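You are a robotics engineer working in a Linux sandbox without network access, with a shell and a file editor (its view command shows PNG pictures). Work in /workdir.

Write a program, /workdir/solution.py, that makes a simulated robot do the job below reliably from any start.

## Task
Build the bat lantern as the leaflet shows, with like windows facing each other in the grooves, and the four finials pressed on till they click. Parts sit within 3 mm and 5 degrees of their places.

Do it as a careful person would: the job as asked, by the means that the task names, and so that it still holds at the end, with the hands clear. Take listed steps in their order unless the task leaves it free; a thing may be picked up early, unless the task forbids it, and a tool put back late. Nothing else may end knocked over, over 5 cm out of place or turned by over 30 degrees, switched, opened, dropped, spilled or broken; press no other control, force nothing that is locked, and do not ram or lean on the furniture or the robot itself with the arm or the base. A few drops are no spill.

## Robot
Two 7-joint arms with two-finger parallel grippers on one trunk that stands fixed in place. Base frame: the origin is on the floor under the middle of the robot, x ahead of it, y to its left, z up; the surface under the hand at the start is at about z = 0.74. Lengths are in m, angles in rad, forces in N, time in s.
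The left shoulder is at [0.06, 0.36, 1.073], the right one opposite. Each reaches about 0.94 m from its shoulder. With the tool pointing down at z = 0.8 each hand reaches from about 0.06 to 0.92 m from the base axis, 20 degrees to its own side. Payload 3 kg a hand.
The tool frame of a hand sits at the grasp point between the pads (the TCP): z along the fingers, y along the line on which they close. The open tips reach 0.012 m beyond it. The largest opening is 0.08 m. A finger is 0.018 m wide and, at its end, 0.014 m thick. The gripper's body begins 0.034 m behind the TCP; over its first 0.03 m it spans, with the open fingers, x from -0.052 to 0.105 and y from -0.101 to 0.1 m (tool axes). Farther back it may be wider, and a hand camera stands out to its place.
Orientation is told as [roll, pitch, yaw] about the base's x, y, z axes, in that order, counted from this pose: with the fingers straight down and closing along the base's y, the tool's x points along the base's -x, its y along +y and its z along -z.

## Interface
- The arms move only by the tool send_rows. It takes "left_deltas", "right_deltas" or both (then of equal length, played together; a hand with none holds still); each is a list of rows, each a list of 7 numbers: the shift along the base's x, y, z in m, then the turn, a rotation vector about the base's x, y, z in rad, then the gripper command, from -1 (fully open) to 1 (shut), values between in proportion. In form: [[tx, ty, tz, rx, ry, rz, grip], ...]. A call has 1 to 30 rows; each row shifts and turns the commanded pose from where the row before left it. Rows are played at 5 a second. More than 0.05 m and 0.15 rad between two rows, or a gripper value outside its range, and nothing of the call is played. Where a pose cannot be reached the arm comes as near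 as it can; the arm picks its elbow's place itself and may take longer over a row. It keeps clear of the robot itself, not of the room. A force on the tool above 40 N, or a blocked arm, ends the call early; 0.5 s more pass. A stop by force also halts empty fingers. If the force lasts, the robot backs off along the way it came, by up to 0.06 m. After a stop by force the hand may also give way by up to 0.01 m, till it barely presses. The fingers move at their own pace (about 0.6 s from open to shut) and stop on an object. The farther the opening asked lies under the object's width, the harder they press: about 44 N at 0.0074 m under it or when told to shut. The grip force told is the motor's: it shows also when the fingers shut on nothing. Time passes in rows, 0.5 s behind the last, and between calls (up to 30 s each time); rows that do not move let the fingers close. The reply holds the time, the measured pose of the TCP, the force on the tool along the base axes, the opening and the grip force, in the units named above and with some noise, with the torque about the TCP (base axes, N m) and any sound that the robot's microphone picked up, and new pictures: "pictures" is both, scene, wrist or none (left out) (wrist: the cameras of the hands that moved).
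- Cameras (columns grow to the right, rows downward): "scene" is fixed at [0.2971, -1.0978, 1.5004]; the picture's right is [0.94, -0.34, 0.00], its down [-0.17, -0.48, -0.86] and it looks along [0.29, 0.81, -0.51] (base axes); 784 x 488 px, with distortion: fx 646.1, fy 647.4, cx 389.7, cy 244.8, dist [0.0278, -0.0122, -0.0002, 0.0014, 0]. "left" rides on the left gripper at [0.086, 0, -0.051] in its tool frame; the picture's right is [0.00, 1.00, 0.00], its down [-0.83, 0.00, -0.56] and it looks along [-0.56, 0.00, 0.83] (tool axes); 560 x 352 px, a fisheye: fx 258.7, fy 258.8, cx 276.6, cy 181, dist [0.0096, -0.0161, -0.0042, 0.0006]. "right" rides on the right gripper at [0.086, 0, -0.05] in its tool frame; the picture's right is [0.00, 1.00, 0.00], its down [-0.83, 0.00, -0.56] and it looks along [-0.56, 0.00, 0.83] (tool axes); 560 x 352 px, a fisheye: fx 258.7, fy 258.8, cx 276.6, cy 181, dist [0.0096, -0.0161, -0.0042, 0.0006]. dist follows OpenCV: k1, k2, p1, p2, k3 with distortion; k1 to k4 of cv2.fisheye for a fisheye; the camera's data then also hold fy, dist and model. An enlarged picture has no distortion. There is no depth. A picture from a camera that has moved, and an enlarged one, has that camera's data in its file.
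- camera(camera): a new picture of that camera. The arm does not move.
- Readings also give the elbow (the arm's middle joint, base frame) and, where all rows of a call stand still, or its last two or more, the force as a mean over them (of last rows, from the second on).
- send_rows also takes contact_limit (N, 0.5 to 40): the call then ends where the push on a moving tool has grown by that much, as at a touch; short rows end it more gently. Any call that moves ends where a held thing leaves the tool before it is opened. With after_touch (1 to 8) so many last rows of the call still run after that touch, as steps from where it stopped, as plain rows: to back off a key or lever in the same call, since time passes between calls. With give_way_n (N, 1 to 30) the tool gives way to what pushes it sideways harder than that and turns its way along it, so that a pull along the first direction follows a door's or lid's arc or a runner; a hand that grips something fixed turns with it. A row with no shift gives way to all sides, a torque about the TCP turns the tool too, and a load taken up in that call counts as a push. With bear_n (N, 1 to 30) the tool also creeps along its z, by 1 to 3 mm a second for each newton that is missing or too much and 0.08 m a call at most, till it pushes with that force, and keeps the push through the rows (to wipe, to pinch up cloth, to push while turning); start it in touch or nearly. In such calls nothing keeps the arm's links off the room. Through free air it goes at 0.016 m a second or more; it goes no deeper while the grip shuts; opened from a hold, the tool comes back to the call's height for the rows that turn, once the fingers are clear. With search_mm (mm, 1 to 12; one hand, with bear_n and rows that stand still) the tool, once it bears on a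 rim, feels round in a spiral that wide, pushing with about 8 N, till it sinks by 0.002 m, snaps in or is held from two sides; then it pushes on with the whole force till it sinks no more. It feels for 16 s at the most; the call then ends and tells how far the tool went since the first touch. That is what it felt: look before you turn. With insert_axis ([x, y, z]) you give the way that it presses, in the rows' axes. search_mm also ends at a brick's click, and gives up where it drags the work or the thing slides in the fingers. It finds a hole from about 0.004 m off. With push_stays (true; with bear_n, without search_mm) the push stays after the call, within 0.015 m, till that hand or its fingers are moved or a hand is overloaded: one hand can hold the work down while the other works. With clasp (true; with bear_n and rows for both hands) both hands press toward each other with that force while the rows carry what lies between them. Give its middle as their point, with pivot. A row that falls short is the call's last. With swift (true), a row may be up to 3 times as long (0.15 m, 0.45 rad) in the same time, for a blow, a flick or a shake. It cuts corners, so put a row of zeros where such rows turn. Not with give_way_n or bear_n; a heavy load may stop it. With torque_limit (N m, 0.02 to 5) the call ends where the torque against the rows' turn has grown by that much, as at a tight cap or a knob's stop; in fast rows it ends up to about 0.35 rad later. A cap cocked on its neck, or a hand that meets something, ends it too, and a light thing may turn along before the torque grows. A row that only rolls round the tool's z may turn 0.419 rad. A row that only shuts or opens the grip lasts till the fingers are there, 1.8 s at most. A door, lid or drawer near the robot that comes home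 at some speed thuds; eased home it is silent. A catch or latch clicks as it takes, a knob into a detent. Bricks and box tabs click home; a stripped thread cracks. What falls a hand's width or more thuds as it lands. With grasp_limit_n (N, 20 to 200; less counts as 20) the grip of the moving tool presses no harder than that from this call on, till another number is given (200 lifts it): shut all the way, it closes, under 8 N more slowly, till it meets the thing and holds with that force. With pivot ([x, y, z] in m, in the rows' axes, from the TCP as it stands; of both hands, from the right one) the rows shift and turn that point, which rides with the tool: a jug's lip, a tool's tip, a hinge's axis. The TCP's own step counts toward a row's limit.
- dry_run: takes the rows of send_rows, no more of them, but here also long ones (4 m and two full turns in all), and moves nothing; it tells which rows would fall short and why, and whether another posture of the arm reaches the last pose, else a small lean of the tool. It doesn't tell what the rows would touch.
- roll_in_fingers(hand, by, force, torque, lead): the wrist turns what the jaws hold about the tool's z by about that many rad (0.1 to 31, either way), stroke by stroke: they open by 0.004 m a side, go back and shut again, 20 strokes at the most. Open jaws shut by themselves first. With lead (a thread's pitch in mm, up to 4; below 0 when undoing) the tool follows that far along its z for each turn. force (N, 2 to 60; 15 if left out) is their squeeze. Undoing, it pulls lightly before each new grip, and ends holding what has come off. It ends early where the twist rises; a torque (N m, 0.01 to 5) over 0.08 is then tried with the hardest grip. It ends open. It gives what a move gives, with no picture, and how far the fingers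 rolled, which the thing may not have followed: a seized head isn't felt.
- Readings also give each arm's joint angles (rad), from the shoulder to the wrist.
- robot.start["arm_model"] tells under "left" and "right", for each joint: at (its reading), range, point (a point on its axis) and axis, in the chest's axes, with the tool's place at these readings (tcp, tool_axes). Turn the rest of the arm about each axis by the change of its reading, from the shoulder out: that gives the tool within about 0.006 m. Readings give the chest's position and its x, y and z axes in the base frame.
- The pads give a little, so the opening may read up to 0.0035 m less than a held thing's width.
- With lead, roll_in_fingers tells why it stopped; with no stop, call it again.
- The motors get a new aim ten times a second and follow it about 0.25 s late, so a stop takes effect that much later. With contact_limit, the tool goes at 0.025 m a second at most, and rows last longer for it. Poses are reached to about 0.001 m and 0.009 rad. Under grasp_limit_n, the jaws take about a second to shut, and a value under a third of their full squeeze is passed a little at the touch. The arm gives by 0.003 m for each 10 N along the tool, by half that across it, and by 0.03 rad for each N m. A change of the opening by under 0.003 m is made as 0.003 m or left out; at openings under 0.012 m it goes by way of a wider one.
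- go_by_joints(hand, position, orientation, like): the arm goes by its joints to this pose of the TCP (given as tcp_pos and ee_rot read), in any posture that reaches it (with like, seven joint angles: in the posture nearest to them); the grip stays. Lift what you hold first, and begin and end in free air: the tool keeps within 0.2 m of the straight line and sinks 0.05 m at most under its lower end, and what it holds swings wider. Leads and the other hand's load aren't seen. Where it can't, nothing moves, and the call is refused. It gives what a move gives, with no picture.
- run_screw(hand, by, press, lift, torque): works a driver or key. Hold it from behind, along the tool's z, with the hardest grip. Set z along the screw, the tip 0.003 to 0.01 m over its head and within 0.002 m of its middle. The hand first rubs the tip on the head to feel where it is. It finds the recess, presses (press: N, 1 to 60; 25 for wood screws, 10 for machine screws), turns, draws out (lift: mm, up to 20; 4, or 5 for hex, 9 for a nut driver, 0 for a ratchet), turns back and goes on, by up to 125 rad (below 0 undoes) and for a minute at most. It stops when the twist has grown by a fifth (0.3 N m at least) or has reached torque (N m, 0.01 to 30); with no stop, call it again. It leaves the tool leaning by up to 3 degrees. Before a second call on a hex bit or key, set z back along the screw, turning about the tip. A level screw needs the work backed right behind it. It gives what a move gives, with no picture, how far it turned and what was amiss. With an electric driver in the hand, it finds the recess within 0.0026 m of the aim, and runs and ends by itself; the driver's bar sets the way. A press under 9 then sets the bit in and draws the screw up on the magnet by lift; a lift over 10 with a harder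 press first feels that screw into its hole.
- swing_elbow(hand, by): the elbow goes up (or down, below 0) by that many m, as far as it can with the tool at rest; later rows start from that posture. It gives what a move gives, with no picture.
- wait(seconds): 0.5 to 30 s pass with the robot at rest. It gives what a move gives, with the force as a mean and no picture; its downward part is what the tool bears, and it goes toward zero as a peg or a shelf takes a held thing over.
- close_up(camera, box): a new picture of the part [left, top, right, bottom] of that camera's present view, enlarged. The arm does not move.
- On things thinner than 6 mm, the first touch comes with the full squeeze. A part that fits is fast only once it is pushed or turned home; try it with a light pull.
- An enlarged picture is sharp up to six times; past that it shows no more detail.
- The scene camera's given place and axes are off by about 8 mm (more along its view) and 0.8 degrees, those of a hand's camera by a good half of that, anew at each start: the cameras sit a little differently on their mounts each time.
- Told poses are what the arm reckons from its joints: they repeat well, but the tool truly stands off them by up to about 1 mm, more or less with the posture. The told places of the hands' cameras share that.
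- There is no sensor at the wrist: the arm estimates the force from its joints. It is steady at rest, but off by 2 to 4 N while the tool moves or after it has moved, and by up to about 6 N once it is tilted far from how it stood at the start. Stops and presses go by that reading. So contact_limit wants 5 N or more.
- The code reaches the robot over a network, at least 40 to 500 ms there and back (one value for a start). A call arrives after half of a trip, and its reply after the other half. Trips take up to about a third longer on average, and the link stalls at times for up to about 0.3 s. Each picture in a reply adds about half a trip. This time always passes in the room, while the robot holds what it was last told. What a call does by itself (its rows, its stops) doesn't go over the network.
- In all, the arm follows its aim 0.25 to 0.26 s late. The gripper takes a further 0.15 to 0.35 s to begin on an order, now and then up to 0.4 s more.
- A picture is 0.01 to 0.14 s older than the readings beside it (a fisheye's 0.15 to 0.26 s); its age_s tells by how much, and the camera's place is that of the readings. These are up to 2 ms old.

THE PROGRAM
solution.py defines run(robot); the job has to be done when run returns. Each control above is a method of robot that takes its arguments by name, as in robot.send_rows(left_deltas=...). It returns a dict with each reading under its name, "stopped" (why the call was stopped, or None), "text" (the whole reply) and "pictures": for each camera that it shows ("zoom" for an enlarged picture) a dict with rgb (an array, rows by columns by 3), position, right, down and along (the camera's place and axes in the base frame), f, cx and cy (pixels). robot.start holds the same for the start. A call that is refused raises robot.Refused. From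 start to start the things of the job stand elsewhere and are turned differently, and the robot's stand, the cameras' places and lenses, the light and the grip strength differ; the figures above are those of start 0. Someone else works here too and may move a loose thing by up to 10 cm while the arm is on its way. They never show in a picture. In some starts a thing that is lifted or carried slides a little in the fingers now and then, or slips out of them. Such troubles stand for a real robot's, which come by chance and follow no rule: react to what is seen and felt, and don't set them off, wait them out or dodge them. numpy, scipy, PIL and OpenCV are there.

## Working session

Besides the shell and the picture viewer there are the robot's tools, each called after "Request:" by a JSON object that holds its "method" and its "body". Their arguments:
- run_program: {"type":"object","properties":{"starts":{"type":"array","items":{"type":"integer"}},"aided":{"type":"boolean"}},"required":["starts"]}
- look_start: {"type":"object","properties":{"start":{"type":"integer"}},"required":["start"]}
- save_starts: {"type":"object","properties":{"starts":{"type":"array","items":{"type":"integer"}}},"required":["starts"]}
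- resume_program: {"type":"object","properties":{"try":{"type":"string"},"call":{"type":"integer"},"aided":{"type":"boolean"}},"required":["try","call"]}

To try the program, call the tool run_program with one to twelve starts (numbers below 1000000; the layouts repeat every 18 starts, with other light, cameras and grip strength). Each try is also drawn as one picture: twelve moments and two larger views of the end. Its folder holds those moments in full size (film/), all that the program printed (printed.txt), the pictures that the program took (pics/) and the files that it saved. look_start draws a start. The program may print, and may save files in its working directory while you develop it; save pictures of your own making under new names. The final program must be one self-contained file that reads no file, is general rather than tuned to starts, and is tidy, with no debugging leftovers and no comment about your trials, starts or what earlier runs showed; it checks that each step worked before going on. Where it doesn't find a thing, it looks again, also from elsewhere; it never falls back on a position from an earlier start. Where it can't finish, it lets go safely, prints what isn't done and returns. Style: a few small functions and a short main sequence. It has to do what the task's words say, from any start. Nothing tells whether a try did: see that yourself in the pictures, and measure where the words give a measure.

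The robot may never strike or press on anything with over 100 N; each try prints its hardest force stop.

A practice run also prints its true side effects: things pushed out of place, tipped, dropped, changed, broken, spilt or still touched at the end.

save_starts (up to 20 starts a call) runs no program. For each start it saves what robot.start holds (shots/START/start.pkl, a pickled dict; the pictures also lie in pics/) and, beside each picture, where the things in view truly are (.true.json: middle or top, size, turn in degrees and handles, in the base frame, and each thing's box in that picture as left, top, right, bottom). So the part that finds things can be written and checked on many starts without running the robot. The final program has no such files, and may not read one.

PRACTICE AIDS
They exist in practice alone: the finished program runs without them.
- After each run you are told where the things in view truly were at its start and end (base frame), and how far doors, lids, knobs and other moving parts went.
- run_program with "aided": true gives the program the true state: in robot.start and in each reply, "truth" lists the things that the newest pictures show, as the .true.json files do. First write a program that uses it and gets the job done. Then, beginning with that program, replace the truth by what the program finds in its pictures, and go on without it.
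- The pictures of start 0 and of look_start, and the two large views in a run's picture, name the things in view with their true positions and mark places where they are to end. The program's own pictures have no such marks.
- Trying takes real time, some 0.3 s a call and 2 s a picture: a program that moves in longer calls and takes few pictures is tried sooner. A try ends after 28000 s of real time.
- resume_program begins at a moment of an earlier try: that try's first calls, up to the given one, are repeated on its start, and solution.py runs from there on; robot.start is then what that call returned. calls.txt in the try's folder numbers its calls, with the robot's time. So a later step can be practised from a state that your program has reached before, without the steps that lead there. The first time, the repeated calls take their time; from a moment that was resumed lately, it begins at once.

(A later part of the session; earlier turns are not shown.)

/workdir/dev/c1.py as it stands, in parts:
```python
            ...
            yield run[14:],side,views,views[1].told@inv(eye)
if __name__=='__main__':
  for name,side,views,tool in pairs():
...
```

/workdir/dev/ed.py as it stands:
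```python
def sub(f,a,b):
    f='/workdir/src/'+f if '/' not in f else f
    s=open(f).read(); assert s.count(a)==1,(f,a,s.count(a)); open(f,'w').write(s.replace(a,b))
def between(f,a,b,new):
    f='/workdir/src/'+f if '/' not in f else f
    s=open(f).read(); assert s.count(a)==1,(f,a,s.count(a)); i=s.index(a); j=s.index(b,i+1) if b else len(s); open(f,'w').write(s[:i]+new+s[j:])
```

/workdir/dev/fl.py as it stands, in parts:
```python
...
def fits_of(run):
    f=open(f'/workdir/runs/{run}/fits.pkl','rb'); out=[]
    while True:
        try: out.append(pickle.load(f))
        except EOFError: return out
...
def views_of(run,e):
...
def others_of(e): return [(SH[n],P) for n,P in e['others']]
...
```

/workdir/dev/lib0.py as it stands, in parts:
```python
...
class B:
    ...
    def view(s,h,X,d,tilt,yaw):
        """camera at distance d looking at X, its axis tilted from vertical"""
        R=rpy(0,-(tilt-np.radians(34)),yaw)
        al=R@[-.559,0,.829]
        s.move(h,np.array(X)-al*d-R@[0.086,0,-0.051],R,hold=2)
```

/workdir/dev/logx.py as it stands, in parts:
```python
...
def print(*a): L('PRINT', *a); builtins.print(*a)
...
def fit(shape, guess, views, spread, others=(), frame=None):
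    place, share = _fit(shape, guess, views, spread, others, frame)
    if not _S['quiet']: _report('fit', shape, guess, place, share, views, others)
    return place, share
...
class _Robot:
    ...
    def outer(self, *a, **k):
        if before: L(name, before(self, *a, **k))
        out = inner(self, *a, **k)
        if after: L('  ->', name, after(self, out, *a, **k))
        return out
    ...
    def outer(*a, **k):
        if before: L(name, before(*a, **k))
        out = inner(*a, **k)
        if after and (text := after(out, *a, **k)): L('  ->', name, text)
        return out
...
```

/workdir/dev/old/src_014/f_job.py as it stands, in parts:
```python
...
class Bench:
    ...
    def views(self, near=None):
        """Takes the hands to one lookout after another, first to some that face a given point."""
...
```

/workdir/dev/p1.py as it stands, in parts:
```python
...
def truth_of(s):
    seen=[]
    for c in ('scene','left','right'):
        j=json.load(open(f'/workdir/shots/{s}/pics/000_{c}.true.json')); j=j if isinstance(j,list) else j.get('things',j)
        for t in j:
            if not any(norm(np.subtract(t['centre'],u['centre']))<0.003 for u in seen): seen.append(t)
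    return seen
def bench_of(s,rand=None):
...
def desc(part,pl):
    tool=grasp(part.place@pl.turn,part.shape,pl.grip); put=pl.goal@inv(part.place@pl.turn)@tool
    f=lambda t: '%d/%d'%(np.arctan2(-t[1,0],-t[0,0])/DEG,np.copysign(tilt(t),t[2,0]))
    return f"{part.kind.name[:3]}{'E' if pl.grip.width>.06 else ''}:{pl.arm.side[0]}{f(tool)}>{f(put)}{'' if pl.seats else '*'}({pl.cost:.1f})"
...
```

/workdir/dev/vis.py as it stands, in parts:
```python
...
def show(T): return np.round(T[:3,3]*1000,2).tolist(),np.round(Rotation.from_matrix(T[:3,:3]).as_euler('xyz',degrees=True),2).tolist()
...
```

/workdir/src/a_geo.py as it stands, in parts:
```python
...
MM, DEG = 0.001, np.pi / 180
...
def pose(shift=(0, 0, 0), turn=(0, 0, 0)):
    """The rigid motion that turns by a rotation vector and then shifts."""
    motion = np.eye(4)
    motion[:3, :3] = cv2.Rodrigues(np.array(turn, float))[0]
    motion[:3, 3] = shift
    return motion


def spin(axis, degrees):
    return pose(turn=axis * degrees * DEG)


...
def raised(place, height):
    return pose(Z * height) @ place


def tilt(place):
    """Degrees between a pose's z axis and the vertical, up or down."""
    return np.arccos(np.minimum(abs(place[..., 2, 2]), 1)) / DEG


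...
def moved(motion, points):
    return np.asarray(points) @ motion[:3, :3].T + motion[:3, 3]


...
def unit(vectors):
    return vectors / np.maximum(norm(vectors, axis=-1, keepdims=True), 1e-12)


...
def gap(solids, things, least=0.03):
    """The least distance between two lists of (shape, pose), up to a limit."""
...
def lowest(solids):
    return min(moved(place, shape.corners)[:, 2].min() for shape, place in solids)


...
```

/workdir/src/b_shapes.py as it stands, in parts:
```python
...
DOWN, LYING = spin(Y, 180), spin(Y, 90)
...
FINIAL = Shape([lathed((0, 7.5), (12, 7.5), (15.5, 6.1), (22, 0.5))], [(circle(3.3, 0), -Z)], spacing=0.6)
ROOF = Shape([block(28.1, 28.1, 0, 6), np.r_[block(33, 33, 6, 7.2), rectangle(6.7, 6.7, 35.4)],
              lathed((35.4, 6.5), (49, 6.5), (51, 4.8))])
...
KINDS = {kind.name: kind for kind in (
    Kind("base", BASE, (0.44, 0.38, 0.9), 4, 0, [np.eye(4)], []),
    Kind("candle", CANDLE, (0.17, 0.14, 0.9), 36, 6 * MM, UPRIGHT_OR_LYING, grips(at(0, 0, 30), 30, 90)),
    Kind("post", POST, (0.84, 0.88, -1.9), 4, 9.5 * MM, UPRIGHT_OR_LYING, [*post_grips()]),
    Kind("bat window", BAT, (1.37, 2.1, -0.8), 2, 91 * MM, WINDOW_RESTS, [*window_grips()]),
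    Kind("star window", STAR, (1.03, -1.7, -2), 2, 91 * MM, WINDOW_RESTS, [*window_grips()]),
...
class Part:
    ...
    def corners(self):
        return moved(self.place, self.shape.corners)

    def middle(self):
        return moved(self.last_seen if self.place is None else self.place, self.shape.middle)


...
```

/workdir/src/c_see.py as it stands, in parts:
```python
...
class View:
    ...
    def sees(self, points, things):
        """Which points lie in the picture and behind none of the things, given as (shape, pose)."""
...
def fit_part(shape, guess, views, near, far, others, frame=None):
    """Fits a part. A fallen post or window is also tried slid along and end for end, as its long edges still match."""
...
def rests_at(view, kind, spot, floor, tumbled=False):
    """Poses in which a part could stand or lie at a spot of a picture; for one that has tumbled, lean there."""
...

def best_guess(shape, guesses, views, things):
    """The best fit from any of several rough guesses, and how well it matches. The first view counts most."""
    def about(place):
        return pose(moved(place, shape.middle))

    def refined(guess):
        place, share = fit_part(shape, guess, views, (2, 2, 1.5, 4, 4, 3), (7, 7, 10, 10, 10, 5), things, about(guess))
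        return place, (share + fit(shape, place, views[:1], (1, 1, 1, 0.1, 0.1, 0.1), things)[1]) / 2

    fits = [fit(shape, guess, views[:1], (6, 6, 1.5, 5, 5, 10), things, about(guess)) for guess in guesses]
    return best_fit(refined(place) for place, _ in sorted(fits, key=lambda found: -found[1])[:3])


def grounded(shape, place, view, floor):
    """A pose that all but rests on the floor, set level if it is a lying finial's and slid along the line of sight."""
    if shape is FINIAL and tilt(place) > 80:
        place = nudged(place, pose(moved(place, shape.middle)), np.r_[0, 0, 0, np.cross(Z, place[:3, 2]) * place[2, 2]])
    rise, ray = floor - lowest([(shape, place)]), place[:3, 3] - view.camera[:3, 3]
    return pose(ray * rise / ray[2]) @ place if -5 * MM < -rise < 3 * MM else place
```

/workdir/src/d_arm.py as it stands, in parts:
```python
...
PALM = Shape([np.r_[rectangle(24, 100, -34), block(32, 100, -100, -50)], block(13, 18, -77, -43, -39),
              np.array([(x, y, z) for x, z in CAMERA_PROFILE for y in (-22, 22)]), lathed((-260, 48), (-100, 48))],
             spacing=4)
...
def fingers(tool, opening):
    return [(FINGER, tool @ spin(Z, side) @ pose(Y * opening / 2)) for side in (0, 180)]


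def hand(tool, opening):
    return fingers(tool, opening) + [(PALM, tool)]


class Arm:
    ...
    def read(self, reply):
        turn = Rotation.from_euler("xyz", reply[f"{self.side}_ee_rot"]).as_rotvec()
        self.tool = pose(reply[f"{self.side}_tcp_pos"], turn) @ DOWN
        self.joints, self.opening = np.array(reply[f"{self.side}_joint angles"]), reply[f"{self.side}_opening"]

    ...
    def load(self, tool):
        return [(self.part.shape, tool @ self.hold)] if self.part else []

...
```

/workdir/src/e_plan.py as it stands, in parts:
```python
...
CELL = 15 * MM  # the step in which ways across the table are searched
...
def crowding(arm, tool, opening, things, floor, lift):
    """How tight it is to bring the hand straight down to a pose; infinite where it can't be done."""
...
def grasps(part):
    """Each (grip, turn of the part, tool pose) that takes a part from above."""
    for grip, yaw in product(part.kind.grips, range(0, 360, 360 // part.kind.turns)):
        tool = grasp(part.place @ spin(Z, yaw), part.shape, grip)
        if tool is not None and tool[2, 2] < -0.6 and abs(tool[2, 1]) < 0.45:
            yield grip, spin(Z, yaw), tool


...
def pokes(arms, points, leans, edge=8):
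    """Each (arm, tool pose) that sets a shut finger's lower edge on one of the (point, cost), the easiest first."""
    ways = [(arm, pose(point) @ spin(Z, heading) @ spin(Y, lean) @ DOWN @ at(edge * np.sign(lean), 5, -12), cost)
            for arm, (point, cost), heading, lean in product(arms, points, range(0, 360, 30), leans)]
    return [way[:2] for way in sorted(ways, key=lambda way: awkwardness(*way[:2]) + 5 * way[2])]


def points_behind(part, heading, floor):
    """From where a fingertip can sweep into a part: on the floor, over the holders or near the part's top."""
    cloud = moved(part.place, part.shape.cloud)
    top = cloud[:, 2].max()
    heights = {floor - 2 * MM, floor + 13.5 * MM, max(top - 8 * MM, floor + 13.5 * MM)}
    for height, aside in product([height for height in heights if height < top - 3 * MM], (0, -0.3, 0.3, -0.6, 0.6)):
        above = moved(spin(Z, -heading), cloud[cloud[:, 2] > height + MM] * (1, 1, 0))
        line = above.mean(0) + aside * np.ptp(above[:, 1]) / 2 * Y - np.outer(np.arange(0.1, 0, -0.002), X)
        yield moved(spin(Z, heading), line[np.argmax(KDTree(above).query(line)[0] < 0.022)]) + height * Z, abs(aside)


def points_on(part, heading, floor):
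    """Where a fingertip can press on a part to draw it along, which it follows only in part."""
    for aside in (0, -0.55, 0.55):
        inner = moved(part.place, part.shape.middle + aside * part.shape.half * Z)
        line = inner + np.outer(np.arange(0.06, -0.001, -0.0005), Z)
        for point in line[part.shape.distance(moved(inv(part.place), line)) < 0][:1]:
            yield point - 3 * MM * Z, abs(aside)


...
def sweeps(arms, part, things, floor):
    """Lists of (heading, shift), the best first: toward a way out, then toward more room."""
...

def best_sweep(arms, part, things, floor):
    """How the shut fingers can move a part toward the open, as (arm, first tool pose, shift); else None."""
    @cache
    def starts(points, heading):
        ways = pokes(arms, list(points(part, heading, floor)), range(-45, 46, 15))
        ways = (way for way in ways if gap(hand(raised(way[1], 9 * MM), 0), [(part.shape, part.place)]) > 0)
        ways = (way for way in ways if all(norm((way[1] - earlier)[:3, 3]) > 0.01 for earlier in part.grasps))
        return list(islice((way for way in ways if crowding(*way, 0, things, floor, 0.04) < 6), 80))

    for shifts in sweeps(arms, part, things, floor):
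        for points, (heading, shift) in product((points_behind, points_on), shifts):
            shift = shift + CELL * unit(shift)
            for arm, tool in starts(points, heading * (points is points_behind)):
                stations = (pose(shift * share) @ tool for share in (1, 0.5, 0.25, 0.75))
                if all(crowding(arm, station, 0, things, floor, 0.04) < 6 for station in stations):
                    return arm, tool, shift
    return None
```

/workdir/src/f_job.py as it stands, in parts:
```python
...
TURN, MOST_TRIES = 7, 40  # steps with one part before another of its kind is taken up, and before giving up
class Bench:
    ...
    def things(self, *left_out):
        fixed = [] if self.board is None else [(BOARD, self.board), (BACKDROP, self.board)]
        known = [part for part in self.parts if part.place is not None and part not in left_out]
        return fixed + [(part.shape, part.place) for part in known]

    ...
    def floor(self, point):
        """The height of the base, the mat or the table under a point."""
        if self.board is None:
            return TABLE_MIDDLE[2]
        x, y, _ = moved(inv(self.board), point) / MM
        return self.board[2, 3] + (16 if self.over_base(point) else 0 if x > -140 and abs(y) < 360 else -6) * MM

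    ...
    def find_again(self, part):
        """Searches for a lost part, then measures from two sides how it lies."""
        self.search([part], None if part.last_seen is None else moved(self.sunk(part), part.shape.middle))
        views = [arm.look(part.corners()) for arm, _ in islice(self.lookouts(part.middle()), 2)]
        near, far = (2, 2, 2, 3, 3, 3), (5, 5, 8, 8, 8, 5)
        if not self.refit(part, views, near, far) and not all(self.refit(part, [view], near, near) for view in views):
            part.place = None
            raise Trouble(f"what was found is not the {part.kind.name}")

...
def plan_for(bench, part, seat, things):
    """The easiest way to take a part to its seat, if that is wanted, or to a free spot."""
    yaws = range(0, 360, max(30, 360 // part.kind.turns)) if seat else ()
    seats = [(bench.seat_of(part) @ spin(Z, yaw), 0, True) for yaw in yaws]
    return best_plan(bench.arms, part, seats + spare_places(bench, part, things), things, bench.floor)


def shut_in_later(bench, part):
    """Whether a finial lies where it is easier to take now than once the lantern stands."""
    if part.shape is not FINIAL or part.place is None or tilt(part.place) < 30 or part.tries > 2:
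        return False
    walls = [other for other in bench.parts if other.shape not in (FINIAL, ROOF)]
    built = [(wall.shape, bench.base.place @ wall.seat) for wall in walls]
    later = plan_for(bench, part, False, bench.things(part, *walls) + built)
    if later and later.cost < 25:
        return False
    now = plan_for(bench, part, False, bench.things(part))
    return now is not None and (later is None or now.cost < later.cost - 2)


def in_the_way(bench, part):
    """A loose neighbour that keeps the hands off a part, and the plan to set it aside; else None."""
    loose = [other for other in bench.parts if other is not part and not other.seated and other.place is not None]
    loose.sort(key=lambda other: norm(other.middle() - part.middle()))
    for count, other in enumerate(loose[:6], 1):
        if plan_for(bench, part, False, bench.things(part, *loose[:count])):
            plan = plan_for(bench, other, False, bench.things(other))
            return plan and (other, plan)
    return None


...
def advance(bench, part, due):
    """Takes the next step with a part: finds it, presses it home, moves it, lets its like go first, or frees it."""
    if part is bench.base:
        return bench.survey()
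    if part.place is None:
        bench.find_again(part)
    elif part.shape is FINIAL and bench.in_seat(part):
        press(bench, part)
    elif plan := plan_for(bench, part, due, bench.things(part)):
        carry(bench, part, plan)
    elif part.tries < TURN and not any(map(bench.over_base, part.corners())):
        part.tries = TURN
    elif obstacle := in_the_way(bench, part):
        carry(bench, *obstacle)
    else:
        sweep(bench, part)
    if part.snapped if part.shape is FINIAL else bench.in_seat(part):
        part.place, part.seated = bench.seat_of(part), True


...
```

```bash
cd /workdir; cat > dev/fe.py <<'EOF'
# finial survey evaluation
exec(open('/workdir/dev/fl.py').read())
import os
def truth_of(s):
    seen=[]
    for c in ('scene','left','right'):
        j=json.load(open(f'/workdir/shots/{s}/pics/000_{c}.true.json')); j=j if isinstance(j,list) else j.get('things',j)
        for t in j:
            if not any(norm(np.subtract(t['centre'],u['centre']))<0.003 for u in seen): seen.append(t)
    return [t for t in seen if t['name']=='finial']
def err(place,t):
    a=place[:3,2]; y=(t['yaw']+90)*DEG
    ang=np.arccos(min(1,abs(a@[np.cos(y),np.sin(y),0])))/DEG if t['tilt']>45 else tilt(place)
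    return norm((moved(place,FINIAL.middle)-t['centre']))/MM, ang
def cases():
    for d in sorted(glob.glob('/workdir/runs/02[158]_*')):
        run=os.path.basename(d); T=truth_of(run.split('start')[1])
        for e in fits_of(run):
            if e['who']!='rest' and e['shape']!='BASE' and e['who'] in('pick',): break
            if e['who']=='rest' and e['shape']=='FINIAL':
                t=min(T,key=lambda t:norm(moved(e['place'],FINIAL.middle)-t['centre']))
                if norm(moved(e['place'],FINIAL.middle)-t['centre'])<0.02: yield run,e,t
if __name__=='__main__':
    n=0
    for run,e,t in cases():
        d,a=err(e['place'],t); n+=1
        if d>3.5 or a>9: print(run,e['n'],'sh %.2f d %.1f ang %.0f tilt %.0f'%(e['share'],d,a,tilt(e['place'])),t['tilt'])
    print(n)
EOF
python3 dev/fe.py
```

```text
021_start68 42 sh 0.68 d 4.6 ang 9 tilt 85 90
021_start68 44 sh 0.83 d 7.3 ang 5 tilt 88 90
021_start68 48 sh 0.69 d 2.4 ang 10 tilt 85 90
021_start70 42 sh 0.85 d 4.1 ang 5 tilt 89 90
021_start70 46 sh 0.87 d 4.6 ang 33 tilt 69 90
021_start70 50 sh 0.65 d 3.6 ang 10 tilt 88 90
021_start70 54 sh 0.70 d 6.1 ang 8 tilt 89 90
021_start71 72 sh 0.24 d 4.0 ang 7 tilt 88 90
021_start72 48 sh 0.84 d 3.8 ang 2 tilt 89 90
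021_start73 48 sh 0.90 d 6.1 ang 3 tilt 89 90
021_start73 53 sh 0.45 d 1.6 ang 14 tilt 77 90
021_start75 46 sh 0.74 d 0.5 ang 89 tilt 87 90
021_start75 205 sh 0.78 d 1.2 ang 88 tilt 88 90
021_start75 209 sh 0.42 d 3.8 ang 88 tilt 88 90
021_start75 211 sh 0.71 d 18.2 ang 47 tilt 89 90
021_start76 48 sh 0.75 d 6.5 ang 23 tilt 78 90
021_start76 175 sh 0.70 d 5.2 ang 2 tilt 89 90
021_start77 46 sh 0.69 d 3.7 ang 1 tilt 90 90
021_start78 52 sh 0.76 d 8.8 ang 75 tilt 85 90
021_start78 54 sh 0.72 d 3.3 ang 18 tilt 88 90
025_start80 48 sh 0.80 d 8.7 ang 89 tilt 90 90
025_start80 175 sh 0.52 d 6.0 ang 90 tilt 75 90
025_start80 213 sh 0.59 d 18.7 ang 53 tilt 87 90
025_start80 215 sh 0.60 d 18.7 ang 53 tilt 87 90
025_start80 219 sh 0.54 d 18.9 ang 52 tilt 87 90
025_start80 221 sh 0.62 d 19.0 ang 52 tilt 86 90
025_start80 225 sh 0.85 d 18.5 ang 52 tilt 89 90
025_start82 48 sh 0.74 d 4.0 ang 1 tilt 89 90
025_start84 48 sh 0.70 d 4.0 ang 4 tilt 88 90
025_start88 46 sh 0.87 d 3.6 ang 40 tilt 62 90
025_start88 50 sh 0.77 d 1.6 ang 10 tilt 88 90
025_start88 57 sh 0.69 d 0.8 ang 31 tilt 63 90
025_start88 61 sh 0.31 d 14.9 ang 9 tilt 86 90
025_start88 231 sh 0.78 d 18.0 ang 73 tilt 87 90
025_start89 48 sh 0.68 d 1.4 ang 16 tilt 84 90
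025_start93 46 sh 0.76 d 1.2 ang 89 tilt 89 90
025_start93 48 sh 0.76 d 1.9 ang 11 tilt 83 90
025_start93 177 sh 0.80 d 0.8 ang 88 tilt 88 90
028_start100 147 sh 0.86 d 7.5 ang 26 tilt 68 93
028_start100 149 sh 0.83 d 6.7 ang 41 tilt 61 93
028_start101 48 sh 0.81 d 1.6 ang 53 tilt 37 90
028_start101 191 sh 0.76 d 2.3 ang 41 tilt 50 90
028_start101 195 sh 0.73 d 2.4 ang 40 tilt 51 90
028_start101 199 sh 0.75 d 2.4 ang 40 tilt 51 90
028_start101 203 sh 0.74 d 2.2 ang 40 tilt 52 90
028_start101 207 sh 0.76 d 2.1 ang 41 tilt 51 90
028_start101 211 sh 0.75 d 2.5 ang 40 tilt 52 90
028_start101 217 sh 0.77 d 2.4 ang 38 tilt 53 90
028_start101 221 sh 0.76 d 2.5 ang 38 tilt 53 90
028_start101 225 sh 0.77 d 2.6 ang 40 tilt 52 90
028_start101 229 sh 0.77 d 2.7 ang 40 tilt 51 90
028_start101 233 sh 0.77 d 2.4 ang 38 tilt 54 90
028_start101 237 sh 0.73 d 2.3 ang 41 tilt 50 90
028_start101 241 sh 0.76 d 2.6 ang 40 tilt 52 90
028_start101 245 sh 0.79 d 2.4 ang 38 tilt 53 90
028_start101 249 sh 0.77 d 2.3 ang 39 tilt 52 90
028_start101 253 sh 0.76 d 2.5 ang 39 tilt 52 90
028_start101 257 sh 0.74 d 2.2 ang 38 tilt 53 90
028_start101 261 sh 0.76 d 2.4 ang 38 tilt 53 90
028_start101 265 sh 0.76 d 2.2 ang 39 tilt 53 90
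028_start101 269 sh 0.75 d 2.4 ang 39 tilt 52 90
028_start111 46 sh 0.90 d 1.1 ang 89 tilt 89 90
028_start94 48 sh 0.73 d 3.1 ang 41 tilt 74 90
028_start94 50 sh 0.72 d 3.7 ang 27 tilt 75 90
028_start94 221 sh 0.84 d 1.8 ang 10 tilt 82 90
028_start95 48 sh 0.81 d 2.8 ang 20 tilt 71 90
028_start95 138 sh 0.55 d 10.0 ang 7 tilt 87 90
028_start96 48 sh 0.87 d 6.5 ang 75 tilt 15 90
028_start96 186 sh 0.83 d 4.5 ang 55 tilt 38 90
028_start96 190 sh 0.89 d 1.8 ang 50 tilt 44 90
028_start96 194 sh 0.88 d 1.6 ang 50 tilt 44 90
028_start96 198 sh 0.88 d 1.7 ang 50 tilt 44 90
028_start96 202 sh 0.89 d 1.8 ang 50 tilt 44 90
028_start96 206 sh 0.89 d 1.6 ang 51 tilt 43 90
028_start96 211 sh 0.89 d 1.7 ang 47 tilt 47 90
028_start96 216 sh 0.89 d 2.0 ang 47 tilt 47 90
028_start96 220 sh 0.90 d 2.0 ang 50 tilt 44 90
028_start96 224 sh 0.91 d 1.7 ang 50 tilt 44 90
028_start96 228 sh 0.92 d 1.8 ang 50 tilt 44 90
028_start96 232 sh 0.87 d 2.1 ang 50 tilt 43 90
028_start96 236 sh 0.90 d 1.7 ang 50 tilt 43 90
028_start96 241 sh 0.89 d 1.7 ang 47 tilt 47 90
028_start96 245 sh 0.88 d 1.7 ang 50 tilt 44 90
028_start96 249 sh 0.92 d 1.7 ang 50 tilt 44 90
028_start96 254 sh 0.90 d 1.8 ang 49 tilt 45 90
028_start96 258 sh 0.89 d 1.8 ang 50 tilt 44 90
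028_start96 262 sh 0.91 d 1.7 ang 51 tilt 43 90
028_start96 266 sh 0.91 d 1.5 ang 50 tilt 44 90
028_start97 48 sh 0.80 d 0.3 ang 71 tilt 20 90
028_start97 177 sh 0.57 d 1.0 ang 68 tilt 26 90
218
```

```bash
cd /workdir; cat > dev/fe2.py <<'EOF'
exec(open('/workdir/dev/fe.py').read().split("if __name__")[0])
from multiprocessing import Pool
def about(place): return pose(moved(place, FINIAL.middle))
def steady(shape,place,things,k):
    return 1-min(tilt(place),90-tilt(place))/k*(gap([(shape,place)],things)>3*MM)
def variant(shape,guesses,views,things,k,first,near,far,top=3):
    def refined(guess):
        place, share = fit_part(shape, guess, views, near, far, things, about(guess))
        return place, (share + fit(shape, place, views[:1], (1, 1, 1, 0.1, 0.1, 0.1), things)[1]) / 2
    fits = [fit(shape, guess, views[:1], first, things, about(guess)) for guess in guesses]
    key=lambda f: -f[1]*steady(shape,f[0],things,k)
    return min((refined(place) for place, _ in sorted(fits, key=key)[:top]),key=key)
V=dict(old=(1e9,(6,6,1.5,5,5,10),(2,2,1.5,4,4,3),(7,7,10,10,10,5)),
       k100=(100,(6,6,1.5,5,5,10),(2,2,1.5,4,4,3),(7,7,10,10,10,5)),
       k100t=(100,(6,6,1.5,1,1,10),(2,2,1.5,1,1,3),(7,7,10,10,10,5)),
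       k100tt=(100,(6,6,1.5,1,1,10),(2,2,1.5,1,1,3),(4,4,2,1,1,8)))
def job(c):
    run,e,t=c; views=views_of(run,e)
    if views is None: return None
    th=others_of(e); g=e['guesses']
    if len(g)==1: g=g+list(rests_at(views[0],KINDS['finial'],moved(g[0],FINIAL.middle),0.746 if t['centre'][2]>0.75 else 0.74))
    out={}
    for n,v in V.items():
        p,s=variant(FINIAL,g,views,th,*v); out[n]=(*err(grounded(FINIAL,p,views[0],0.746 if t['centre'][2]>0.75 else 0.74),t),s)
    return run,e['n'],out
if __name__=='__main__':
    C=[c for c in cases() if len(c[1]['guesses'])<20 and (c[1]['n']<60 or (c[0][-2:] in('96','01','97') and c[1]['n']<200)) and c[1]['share']>0.6 and not (err(c[1]['place'],c[2])[1]>85 and tilt(c[1]['place'])>80)]
    R=[r for r in Pool(2).map(job,C) if r]
    for run,n,o in R:
        if any(d>4.5 or a>12 for d,a,s in o.values()): print(run,n,' | '.join('%4.1f %2.0f %.2f'%v for v in o.values()))
    for k in V: print(k,len(R),'bad',sum(o[k][0]>5 or o[k][1]>15 for *_,o in R),'med',np.median([o[k] for *_,o in R],0).round(2))
EOF
time OMP_NUM_THREADS=1 OPENBLAS_NUM_THREADS=1 python3 dev/fe2.py
```

```text
021_start68 44  6.5  5 0.80 |  7.7  4 0.75 |  7.6  5 0.83 |  7.6  5 0.83
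021_start70 46  5.5 33 0.83 |  1.9  5 0.74 |  1.9  5 0.74 |  1.9  5 0.73
021_start72 48  0.6  1 0.83 |  0.6  1 0.84 |  0.6  1 0.83 |  7.0 41 0.57
021_start73 48  1.0  5 0.90 |  4.0  4 0.91 |  5.7  3 0.92 |  6.3  3 0.92
021_start76 48  1.6  6 0.58 |  1.1  1 0.78 |  1.7 14 0.73 |  1.1  0 0.77
021_start78 52  8.9 75 0.83 |  8.9 75 0.82 |  9.2 77 0.81 |  9.2 77 0.82
021_start78 54  1.6 17 0.81 |  1.6 17 0.81 |  1.6 18 0.80 |  1.6 18 0.80
021_start79 48  6.7 74 0.79 |  0.6  1 0.78 |  0.6  0 0.77 |  0.6  0 0.78
025_start83 48  0.8 52 0.82 |  0.6  2 0.81 |  0.6  2 0.80 |  0.6  2 0.80
025_start86 48  0.9  7 0.79 |  2.6 15 0.90 |  0.7  4 0.90 |  0.7  5 0.87
025_start86 50  2.4 24 0.76 |  0.9  8 0.82 |  0.9  8 0.81 |  2.3 23 0.71
025_start87 42  7.2 11 0.88 |  6.9  9 0.91 |  6.9  8 0.92 |  6.8  8 0.92
025_start89 48 10.7 10 0.64 |  7.2 10 0.66 |  1.9  3 0.73 |  2.0  3 0.73
028_start101 191  2.3 41 0.76 |  2.3  3 0.66 |  2.3  3 0.65 |  2.3  3 0.64
028_start101 195  2.3 40 0.74 |  2.2  3 0.67 |  2.2  3 0.69 |  2.2  3 0.69
028_start101 199  2.5 41 0.75 |  2.3  3 0.69 |  2.3  3 0.70 |  2.3  3 0.70
028_start94 48  3.1 41 0.74 |  5.4 10 0.73 | 10.2 47 0.68 |  5.5 11 0.71
028_start94 50  1.1  2 0.79 |  2.5 15 0.65 |  1.2  1 0.71 |  2.5 16 0.66
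028_start95 46  3.6 27 0.68 |  0.9  0 0.85 |  1.1 41 0.65 |  4.3 27 0.63
028_start95 48  4.3 20 0.83 |  8.0  0 0.72 |  5.9  4 0.76 |  5.9  4 0.76
028_start96 48  0.6 19 0.85 |  0.6 19 0.85 |  0.6 19 0.84 |  0.6 19 0.84
028_start96 186  1.6 20 0.71 |  1.6 20 0.73 |  1.7 20 0.71 |  1.7 20 0.71
028_start96 190  1.8 50 0.88 |  1.7 20 0.77 |  1.8 20 0.74 |  1.8 20 0.73
028_start96 194  1.6 50 0.88 |  1.7 20 0.71 |  1.7 20 0.73 |  1.7 20 0.73
028_start96 198  1.7 50 0.88 |  1.6 20 0.76 |  1.7 20 0.73 |  1.7 20 0.71
028_start97 48  0.3 71 0.80 |  0.5  0 0.76 |  0.5  0 0.77 |  0.6  0 0.77
old 154 bad 21 med [1.15 4.1  0.83]
k100 154 bad 13 med [1.14 3.9  0.83]
k100t 154 bad 13 med [1.15 3.75 0.83]
k100tt 154 bad 16 med [1.17 3.75 0.83]
real	7m20.615s
user	13m57.348s
sys	0m3.908s
```

```bash
cd /workdir; cat > /tmp/e.py <<'EOF'
exec(open('/workdir/dev/ed.py').read())
between('c_see.py','def best_guess(','def grounded(','''def best_guess(shape, guesses, views, things):
    """The best fit from any of several rough guesses, and how well it matches. The first view counts most."""
    def about(place):
        return pose(moved(place, shape.middle))

    def refined(guess):
        place, share = fit_part(shape, guess, views, (2, 2, 1.5, 4, 4, 3), (7, 7, 10, 10, 10, 5), things, about(guess))
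        return place, (share + fit(shape, place, views[:1], (1, 1, 1, 0.1, 0.1, 0.1), things)[1]) / 2

    def merit(found):
        """A finial looks much alike at several slants, but it stays aslant only where it leans on something."""
        place, share = found
        unsteady = shape is FINIAL and gap([(shape, place)], things) > 3 * MM
        return share * (1 - unsteady * min(tilt(place), 90 - tilt(place)) / 100)

    fits = [fit(shape, guess, views[:1], (6, 6, 1.5, 5, 5, 10), things, about(guess)) for guess in guesses]
    return max((refined(place) for place, _ in sorted(fits, key=merit)[-3:]), key=merit)


''')
sub('f_job.py','''        near, far = (2, 2, 2, 3, 3, 3), (5, 5, 8, 8, 8, 5)
''','''        if part.shape is FINIAL:
            views.sort(key=lambda view: -view.sees(part.corners(), self.things(part)).sum())
            rests = rests_at(views[0], part.kind, part.middle(), self.floor(part.middle()))
            part.place, _ = best_guess(FINIAL, [part.place, *rests], views, self.things(part))
        near, far = (2, 2, 2, 3, 3, 3), (5, 5, 8, 8, 8, 5)
''')
EOF
python3 /tmp/e.py
cat > dev/fe3.py <<'EOF'
# replay of find_again's two-view step for finials
exec(open('/workdir/dev/fl.py').read())
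import os
from multiprocessing import Pool
def job(c):
    run,e=c; views=views_of(run,e)
    if views is None: return
    th=others_of(e); g=e['guess']; mid=moved(g,FINIAL.middle)
    views.sort(key=lambda v:-v.sees(moved(g,FINIAL.corners),th).sum())
    fl=0.746 if mid[2]>0.7505 else 0.74
    p,s=best_guess(FINIAL,[g,*rests_at(views[0],KINDS['finial'],mid,fl)],views,th)
    p2,s2=fit_part(FINIAL,p,views,e['near'],e['far'],th)
    return '%s %d old tilt %.0f sh %.2f | new tilt %.0f sh %.2f refit %.2f d %.1f z %.0f'%(run,e['n'],tilt(e['place']),e['share'],tilt(p2),s,s2,norm(moved(p2,FINIAL.middle)-moved(e['place'],FINIAL.middle))/MM,mid[2]/MM)
C=[]
for d in sorted(glob.glob('/workdir/runs/02[0158]_*')):
    run=os.path.basename(d)
    try: es=[e for e in fits_of(run) if e['shape']=='FINIAL' and e['who'] in('refit','fit_part') and tuple(e['near'])==(2,2,2,3,3,3) and len(e['views'])==2]
    except FileNotFoundError: continue
    C+=[(run,e) for e in es[:3]]
for r in Pool(2).map(job,C): print(r)
EOF
time OMP_NUM_THREADS=1 OPENBLAS_NUM_THREADS=1 python3 dev/fe3.py
```

```text
020_start56 55 old tilt 89 sh 0.59 | new tilt 89 sh 0.70 refit 0.61 d 0.1 z 747
020_start56 177 old tilt 89 sh 0.58 | new tilt 89 sh 0.73 refit 0.58 d 0.0 z 753
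020_start56 181 old tilt 89 sh 0.55 | new tilt 89 sh 0.72 refit 0.55 d 0.0 z 753
020_start57 240 old tilt 88 sh 0.68 | new tilt 88 sh 0.69 refit 0.69 d 0.0 z 748
020_start57 294 old tilt 89 sh 0.68 | new tilt 89 sh 0.68 refit 0.67 d 0.0 z 748
020_start59 190 old tilt 88 sh 0.82 | new tilt 86 sh 0.85 refit 0.81 d 0.2 z 754
020_start59 196 old tilt 89 sh 0.59 | new tilt 89 sh 0.68 refit 0.58 d 0.1 z 753
020_start59 226 old tilt 88 sh 0.76 | new tilt 87 sh 0.77 refit 0.78 d 0.1 z 754
020_start60 59 old tilt 89 sh 0.73 | new tilt 89 sh 0.74 refit 0.73 d 0.0 z 747
020_start60 170 old tilt 88 sh 0.69 | new tilt 88 sh 0.74 refit 0.67 d 0.0 z 747
020_start60 198 old tilt 88 sh 0.73 | new tilt 88 sh 0.73 refit 0.73 d 0.1 z 753
020_start61 182 old tilt 87 sh 0.83 | new tilt 87 sh 0.81 refit 0.83 d 0.1 z 753
020_start61 190 old tilt 78 sh 0.68 | new tilt 87 sh 0.71 refit 0.77 d 1.0 z 750
020_start61 194 old tilt 89 sh 0.67 | new tilt 88 sh 0.74 refit 0.66 d 0.1 z 747
020_start62 217 old tilt 89 sh 0.75 | new tilt 89 sh 0.76 refit 0.72 d 0.0 z 747
020_start63 160 old tilt 87 sh 0.82 | new tilt 87 sh 0.83 refit 0.84 d 0.1 z 753
020_start63 198 old tilt 88 sh 0.65 | new tilt 88 sh 0.66 refit 0.66 d 0.0 z 753
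020_start64 171 old tilt 88 sh 0.69 | new tilt 85 sh 0.78 refit 0.71 d 0.2 z 747
020_start67 195 old tilt 88 sh 0.88 | new tilt 88 sh 0.88 refit 0.87 d 0.0 z 747
021_start70 62 old tilt 90 sh 0.68 | new tilt 90 sh 0.81 refit 0.68 d 0.0 z 754
021_start71 75 old tilt 86 sh 0.77 | new tilt 86 sh 0.84 refit 0.77 d 0.0 z 754
021_start73 56 old tilt 87 sh 0.68 | new tilt 86 sh 0.73 refit 0.70 d 0.2 z 747
021_start75 206 old tilt 87 sh 0.62 | new tilt 86 sh 0.72 refit 0.65 d 0.5 z 747
021_start75 212 old tilt 86 sh 0.59 | new tilt 85 sh 0.66 refit 0.62 d 0.1 z 747
021_start76 154 old tilt 88 sh 0.87 | new tilt 88 sh 0.88 refit 0.86 d 0.1 z 747
021_start76 164 old tilt 1 sh 0.86 | new tilt 1 sh 0.87 refit 0.86 d 0.0 z 751
021_start76 176 old tilt 88 sh 0.90 | new tilt 87 sh 0.90 refit 0.90 d 0.1 z 747
021_start79 166 old tilt 89 sh 0.85 | new tilt 88 sh 0.90 refit 0.86 d 0.0 z 753
021_start79 172 old tilt 87 sh 0.92 | new tilt 87 sh 0.90 refit 0.91 d 0.0 z 753
025_start80 142 old tilt 18 sh 0.45 | new tilt 88 sh 0.91 refit 0.89 d 6.8 z 759
025_start80 154 old tilt 18 sh 0.45 | new tilt 88 sh 0.88 refit 0.88 d 7.7 z 759
025_start80 168 old tilt 89 sh 0.70 | new tilt 89 sh 0.83 refit 0.71 d 0.1 z 753
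025_start84 144 old tilt 87 sh 0.92 | new tilt 87 sh 0.90 refit 0.90 d 0.0 z 754
025_start86 59 old tilt 1 sh 0.87 | new tilt 1 sh 0.88 refit 0.87 d 0.0 z 751
025_start88 58 old tilt 65 sh 0.61 | new tilt 88 sh 0.89 refit 0.84 d 0.6 z 757
025_start88 64 old tilt 88 sh 0.86 | new tilt 88 sh 0.88 refit 0.87 d 0.0 z 753
025_start88 232 old tilt 89 sh 0.93 | new tilt 89 sh 0.94 refit 0.92 d 0.0 z 753
025_start93 178 old tilt 88 sh 0.73 | new tilt 88 sh 0.78 refit 0.75 d 0.0 z 747
025_start93 187 old tilt 89 sh 0.74 | new tilt 89 sh 0.81 refit 0.78 d 0.0 z 747
028_start100 152 old tilt 1 sh 0.86 | new tilt 1 sh 0.86 refit 0.86 d 0.0 z 751
028_start101 54 old tilt 3 sh 0.67 | new tilt 3 sh 0.71 refit 0.68 d 0.2 z 757
028_start101 160 old tilt 1 sh 0.82 | new tilt 89 sh 0.80 refit 0.69 d 141.6 z 873
028_start101 192 old tilt 52 sh 0.56 | new tilt 87 sh 0.72 refit 0.70 d 0.8 z 754
028_start102 188 old tilt 1 sh 0.91 | new tilt 1 sh 0.93 refit 0.92 d 0.0 z 751
028_start91 52 old tilt 90 sh 0.69 | new tilt 90 sh 0.76 refit 0.70 d 0.0 z 748
028_start91 56 old tilt 89 sh 0.84 | new tilt 89 sh 0.82 refit 0.80 d 0.0 z 748
028_start92 79 old tilt 89 sh 0.82 | new tilt 89 sh 0.87 refit 0.83 d 0.0 z 753
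028_start92 197 old tilt 87 sh 0.86 | new tilt 87 sh 0.88 refit 0.88 d 0.2 z 753
028_start92 200 old tilt 87 sh 0.88 | new tilt 87 sh 0.88 refit 0.88 d 0.0 z 753
028_start94 222 old tilt 87 sh 0.80 | new tilt 87 sh 0.86 refit 0.80 d 0.0 z 753
028_start94 238 old tilt 87 sh 0.86 | new tilt 87 sh 0.85 refit 0.85 d 0.0 z 747
028_start95 141 old tilt 89 sh 0.79 | new tilt 89 sh 0.86 refit 0.80 d 0.0 z 753
028_start96 187 old tilt 42 sh 0.65 | new tilt 88 sh 0.75 refit 0.76 d 0.7 z 759
028_start96 191 old tilt 43 sh 0.59 | new tilt 89 sh 0.72 refit 0.70 d 0.3 z 754
028_start96 195 old tilt 42 sh 0.64 | new tilt 88 sh 0.74 refit 0.78 d 0.5 z 753
028_start97 180 old tilt 88 sh 0.68 | new tilt 88 sh 0.69 refit 0.69 d 0.0 z 753
028_start98 166 old tilt 1 sh 0.83 | new tilt 1 sh 0.85 refit 0.84 d 0.0 z 750
028_start98 195 old tilt 88 sh 0.81 | new tilt 88 sh 0.83 refit 0.81 d 0.0 z 747
028_start99 281 old tilt 87 sh 0.62 | new tilt 87 sh 0.69 refit 0.63 d 0.1 z 753
real	0m52.631s
user	1m33.623s
sys	0m2.190s
```

```bash
cd /workdir; cat > /tmp/e.py <<'EOF'
exec(open('/workdir/dev/ed.py').read())
sub('f_job.py','rests_at(views[0], part.kind, part.middle(), self.floor(part.middle()))','rests_at(views[0], part.kind, part.middle(), part.corners()[:, 2].min())')
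sub('/workdir/dev/fe3.py',"fl=0.746 if mid[2]>0.7505 else 0.74","fl=lowest([(FINIAL,g)])")
EOF
python3 /tmp/e.py; OMP_NUM_THREADS=1 OPENBLAS_NUM_THREADS=1 python3 dev/fe3.py | awk '{ if ($5-$11>4 || $11-$5>4 || $17>1.5) print }'
cat > dev/sw.py <<'EOF'
# finial against the built lantern: is there a grasp or a sweep?
exec(open('/workdir/dev/p1.py').read().split("if __name__")[0])
from multiprocessing import Pool
def job(seed):
    r=np.random.default_rng(seed); s=int(r.integers(18)); b=bench_of(s)
    for p in b.parts[1:]:
        if p.shape not in (ROOF,): p.place=b.base.place@p.seat; p.seated=True
    f=b.parts[14]; f.seated=False
    if b.parts[15].place is None: b.parts.pop(15)
    side=int(r.integers(4))*90; along=r.uniform(-55,55); yaw=r.choice([90,-90,r.uniform(0,360)])+r.normal()*4; up=r.random()<0.15; g=r.uniform(0,12)
    P=spin(Z,yaw)@(np.eye(4) if up else LYING)@pose(-FINIAL.middle); c=moved(P,FINIAL.corners)
    f.place=b.base.place@spin(Z,side)@pose([0.056+g*MM-c[:,0].min(),along*MM,-c[:,2].min()])@P
    out=[]; t0=time.time()
    for k in range(4):
        pl=plan_for(b,f,True,b.things(f))
        if pl: out.append(desc(f,pl)); break
        w=best_sweep(b.arms,f,b.things(f),0.746)
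        if w is None: out.append('NONE'); break
        arm,tool,shift=w; on=gap(fingers(tool,0),[(FINIAL,f.place)])<0
        out.append('sweep%s %s %d/%d %s'%('ON' if on else '',arm.side[0],np.arctan2(-tool[1,0],-tool[0,0])/DEG,np.copysign(tilt(tool),tool[2,0]),np.round(shift[:2]/MM)))
        f.grasps.append(tool); f.place=pose(shift-CELL*unit(shift))@f.place
    return 'seed %d L%d side %d along %.0f gap %.0f yaw %.0f%s %.0fs: '%(seed,s,side,along,g,yaw,' up'*up,time.time()-t0)+' ; '.join(out)
if __name__=='__main__':
    a,b=map(int,sys.argv[1:3])
    for r in Pool(2).imap(job,range(a,b)): print(r,flush=True)
EOF
time OMP_NUM_THREADS=1 OPENBLAS_NUM_THREADS=1 timeout 450 python3 dev/sw.py 0 30
```

```text
020_start61 190 old tilt 78 sh 0.68 | new tilt 87 sh 0.78 refit 0.75 d 1.0 z 750
025_start80 142 old tilt 18 sh 0.45 | new tilt 88 sh 0.91 refit 0.90 d 6.8 z 759
025_start80 154 old tilt 18 sh 0.45 | new tilt 88 sh 0.88 refit 0.87 d 7.7 z 759
025_start88 58 old tilt 65 sh 0.61 | new tilt 87 sh 0.91 refit 0.83 d 0.6 z 757
028_start101 192 old tilt 52 sh 0.56 | new tilt 86 sh 0.70 refit 0.69 d 0.8 z 754
028_start96 187 old tilt 42 sh 0.65 | new tilt 88 sh 0.75 refit 0.77 d 0.7 z 759
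028_start96 191 old tilt 43 sh 0.59 | new tilt 89 sh 0.70 refit 0.70 d 0.4 z 754
028_start96 195 old tilt 42 sh 0.64 | new tilt 88 sh 0.75 refit 0.79 d 0.4 z 753
seed 0 L15 side 180 along -25 gap 7 yaw 88 6s: sweepON l 180/44 [-45.   0.] ; fin:r-1/-15>89/14*(25.5)
seed 1 L8 side 180 along 50 gap 10 yaw 56 5s: sweepON r 180/44 [-45.   0.] ; fin:l-122/45>-90/-30*(13.6)
seed 2 L15 side 90 along -22 gap 2 yaw -83 34s: NONE
seed 3 L14 side 0 along -29 gap 6 yaw 287 44s: NONE
seed 4 L13 side 270 along 1 gap 10 yaw 345 7s: sweepON r 90/-30 [-39. -23.] ; fin:r74/-30>90/44*(13.2)
seed 5 L12 side 270 along 34 gap 5 yaw -85 30s: NONE
seed 6 L8 side 180 along -17 gap 8 yaw -95 5s: sweepON l 180/44 [-45.   0.] ; fin:r-18/-14>-105/-14*(25.9)
seed 7 L17 side 180 along 44 gap 0 yaw 277 30s: NONE
seed 8 L12 side 90 along 54 gap 5 yaw -99 5s: sweepON l 119/44 [-45.   0.] ; fin:r-24/-15>-15/-14*(28.2)
seed 9 L7 side 270 along -23 gap 10 yaw 222 8s: sweepON r -120/44 [-39. -23.] ; fin:l29/-14>-105/-14*(27.5)
seed 10 L13 side 270 along -32 gap 8 yaw -91 up 15s: sweepON l -150/44 [-39. -23.] ; fin:l29/-14>-30/-14(10.9)
seed 11 L2 side 0 along -0 gap 1 yaw 215 41s: NONE
seed 12 L11 side 90 along 49 gap 8 yaw 96 4s: sweepON l 119/44 [-45.   0.] ; fin:l3/-30>-90/44*(14.1)
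seed 13 L16 side 270 along 39 gap 7 yaw 297 6s: sweepON r -90/44 [-45.   0.] ; fin:r87/-30>-120/-30*(29.2)
seed 14 L2 side 270 along -15 gap 9 yaw -91 8s: sweepON r -120/44 [-39. -23.] ; fin:r81/-15>-90/14*(27.4)
seed 15 L16 side 180 along 35 gap 9 yaw 92 up 48s: sweep r 180/44 [  0. 150.] ; fin:r-28/0>30/0(4.2)
seed 16 L9 side 180 along -8 gap 10 yaw -83 up 9s: sweepON r 150/44 [-45.   0.] ; fin:l0/-14>-37/-14(6.3)
seed 17 L13 side 270 along -37 gap 5 yaw 193 1s: fin:r88/-30>74/-30*(35.1)
seed 18 L16 side 90 along 24 gap 8 yaw -82 8s: sweepON l 90/44 [-39.  22.] ; fin:l-81/-30>-90/0*(26.5)
seed 19 L10 side 90 along 47 gap 9 yaw 101 5s: sweepON l 90/44 [-45.   0.] ; fin:l-168/45>-90/-30*(14.7)
seed 20 L16 side 90 along -4 gap 1 yaw 92 up 22s: sweepON l 90/44 [-39.  22.] ; sweep l -90/-30 [-45.   0.] ; fin:r91/44>29/29*(25.0)
seed 21 L5 side 270 along 12 gap 5 yaw -90 32s: NONE
seed 22 L13 side 90 along -33 gap 10 yaw 96 8s: sweepON l 90/44 [-39.  22.] ; fin:l-101/-30>75/0*(27.6)
seed 23 L0 side 180 along 16 gap 2 yaw -88 31s: NONE
seed 24 L6 side 90 along -10 gap 10 yaw 89 8s: sweepON l 90/44 [-39.  22.] ; fin:l-94/-29>89/29*(28.6)
seed 25 L9 side 0 along -55 gap 12 yaw -90 4s: sweepON r -90/44 [ -0. -45.] ; fin:r-96/45>90/-29*(13.9)
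seed 26 L15 side 90 along -29 gap 8 yaw -85 37s: NONE
seed 27 L0 side 180 along -20 gap 0 yaw -87 28s: NONE
seed 28 L11 side 270 along 42 gap 11 yaw 277 6s: sweepON r -90/44 [-45.   0.] ; fin:r78/-30>-15/-30*(32.1)
seed 29 L16 side 0 along 1 gap 5 yaw -90 up 121s: NONE
real	6m8.936s
user	10m14.343s
sys	0m0.163s
```

```bash
cd /workdir; cat > /tmp/e.py <<'EOF'
exec(open('/workdir/dev/ed.py').read())
between('e_plan.py','def points_behind(','def points_on(','''def points_behind(part, heading, floor):
    """From where a fingertip can sweep into a part: on the floor, over the holders or near the part's top."""
    cloud = moved(part.place, part.shape.cloud)
    top = cloud[:, 2].max()
    heights = {floor - 2 * MM, floor + 13.5 * MM, max(top - 8 * MM, floor + 13.5 * MM)}
    asides = (0, -0.3, 0.3, -0.6, 0.6) + (-1.7, 1.7) * (part.shape is FINIAL)
    for height, aside in product([height for height in heights if height < top - 3 * MM], asides):
        above = moved(spin(Z, -heading), cloud[cloud[:, 2] > height + MM] * (1, 1, 0))
        line = above.mean(0) + aside * np.ptp(above[:, 1]) / 2 * Y - np.outer(np.arange(0.1, 0, -0.002), X)
        yield moved(spin(Z, heading), line[np.argmax(KDTree(above).query(line)[0] < 0.022)]) + height * Z, abs(aside)


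''')
between('e_plan.py','def best_sweep(',None,'''def best_sweep(arms, part, things, floor):
    """How the shut fingers can move a part toward the open, as (arm, first tool pose, shift); else None."""
    itself = [(part.shape, part.place)]

    @cache
    def starts(points, heading):
        stroke = pose(moved(spin(Z, heading), X) * 0.025 * (points is points_behind))
        ways = pokes(arms, list(points(part, heading, floor)), range(-45, 46, 15))
        ways = (way for way in ways if gap(hand(raised(way[1], 9 * MM), 0), itself) > 0)
        ways = (way for way in ways if gap(fingers(stroke @ way[1], 0), itself) < -2 * MM * (part.shape is FINIAL))
        ways = (way for way in ways if all(norm((way[1] - earlier)[:3, 3]) > 0.01 for earlier in part.grasps))
        return list(islice((way for way in ways if crowding(*way, 0, things, floor, 0.04) < 6), 80))

    for shifts in sweeps(arms, part, things, floor):
        for points, (heading, shift) in product((points_behind, points_on), shifts):
            shift = shift + CELL * unit(shift)
            for arm, tool in starts(points, heading * (points is points_behind)):
                stations = (pose(shift * share) @ tool for share in (1, 0.5, 0.25, 0.75))
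                if all(crowding(arm, station, 0, things, floor, 0.04) < 6 for station in stations):
                    return arm, tool, shift
    return None
''')
between('f_job.py','def shut_in_later(','def in_the_way(','''def shut_in_later(bench, part):
    """Whether a finial lies where it is easier to get at now than once the lantern stands."""
    if part.shape is not FINIAL or part.place is None or part.tries >= TURN:
        return False
    walls = [other for other in bench.parts if other.shape not in (FINIAL, ROOF)]
    built = [(wall.shape, bench.base.place @ wall.seat) for wall in walls]
    later = plan_for(bench, part, False, bench.things(part, *walls) + built)
    if later and later.cost < 25:
        return False
    if now := plan_for(bench, part, False, bench.things(part)):
        return later is None or now.cost < later.cost - 2
    return later is None and gap([(FINIAL, part.place)], built) < 0.015


''')
sub('f_job.py','elif part.tries < TURN and not any(','elif due and part.tries < TURN and not any(')
EOF
python3 /tmp/e.py; sed -i 's/a,b=map(int,sys.argv\[1:3\])/S=list(map(int,sys.argv[1:]))/; s/imap(job,range(a,b))/imap(job,S)/' dev/sw.py;  time OMP_NUM_THREADS=1 OPENBLAS_NUM_THREADS=1 timeout 550 python3 dev/sw.py 2 3 5 7 11 21 23 26 27 0 4 9
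```

```text
seed 2 L15 side 90 along -22 gap 2 yaw -83 59s: NONE
seed 3 L14 side 0 along -29 gap 6 yaw 287 72s: NONE
seed 5 L12 side 270 along 34 gap 5 yaw -85 59s: NONE
seed 7 L17 side 180 along 44 gap 0 yaw 277 41s: sweep r 180/44 [-35. 130.] ; fin:l-84/-30>0/44*(13.2)
seed 11 L2 side 0 along -0 gap 1 yaw 215 73s: NONE
seed 21 L5 side 270 along 12 gap 5 yaw -90 62s: NONE
seed 23 L0 side 180 along 16 gap 2 yaw -88 34s: sweep r 180/44 [  0. 135.] ; fin:l-88/-30>0/44*(13.1)
seed 26 L15 side 90 along -29 gap 8 yaw -85 188s: sweep l -90/-30 [90.  0.] ; sweep l 90/29 [  8. -29.] ; NONE
seed 27 L0 side 180 along -20 gap 0 yaw -87 69s: sweep l 0/-30 [ 0. 45.] ; sweep r 0/-30 [ 0. 75.] ; fin:l-86/-30>0/44*(13.1)
seed 0 L15 side 180 along -25 gap 7 yaw 88 8s: sweepON l 180/44 [-45.   0.] ; fin:r-1/-15>89/14*(25.5)
seed 4 L13 side 270 along 1 gap 10 yaw 345 12s: sweepON r 90/-30 [-39. -23.] ; fin:r74/-30>90/44*(13.2)
seed 9 L7 side 270 along -23 gap 10 yaw 222 10s: sweepON r 90/-30 [-43. -12.] ; fin:r74/-30>-150/-30*(32.3)
real	6m15.468s
user	11m20.497s
sys	0m0.238s
```

```bash
cd /workdir; cat > /tmp/d.py <<'EOF'
exec(open('/workdir/dev/sw.py').read().split("if __name__")[0].replace("out=[]; t0=time.time()","return b,f"))
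for seed in (2,5,21):
    b,f=job(seed); th=b.things(f); B=b.base.place
    print('seed',seed,'base',show(B),'fin',np.round(moved(inv(B),f.middle())/MM))
    for sh in sweeps(b.arms,f,th,0.746): print('  headings',sorted({h for h,_ in sh}), len(sh))
    for heading in (0,180):
        pts=list(points_behind(f,heading,0.746))
        for arm,tool in pokes(b.arms,pts,range(-45,46,15)):
            room=min(gap(hand(raised(tool,h),0),th,0.015) for h in (0,0.015,0.03,0.06,0.1)); fl=lowest([(PALM,tool)])-0.748
            if room>0 and fl>-0.003:
                hit=gap(fingers(pose(moved(spin(Z,heading),X)*0.025)@tool,0),[(FINIAL,f.place)])
                if hit<0.001: print('   ',heading,arm.side,'%d/%d'%(np.arctan2(-tool[1,0],-tool[0,0])/DEG,np.copysign(tilt(tool),tool[2,0])),'room %.1f floor %.1f hit %.1f'%(room/MM,fl/MM,hit/MM),'crowd %.1f'%crowding(arm,tool,0,th,0.746,0.04),np.round(moved(inv(B),tool[:3,3])/MM))
EOF
OMP_NUM_THREADS=1 python3 /tmp/d.py
```

```text
Traceback (most recent call last):
  File "/tmp/d.py", line 1, in <module>
    exec(open('/workdir/dev/sw.py').read().split("if __name__")[0].replace("out=[]; t0=time.time()","return b,f"))
    ~~~~^^^^^^^^^^^^^^^^^^^^^^^^^^^^^^^^^^^^^^^^^^^^^^^^^^^^^^^^^^^^^^^^^^^^^^^^^^^^^^^^^^^^^^^^^^^^^^^^^^^^^^^^^^
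  File "<string>", line 2
    exec(open('/workdir/dev/p1.py').read().split("
                                                 ^
SyntaxError: unterminated string literal (detected at line 2)
```

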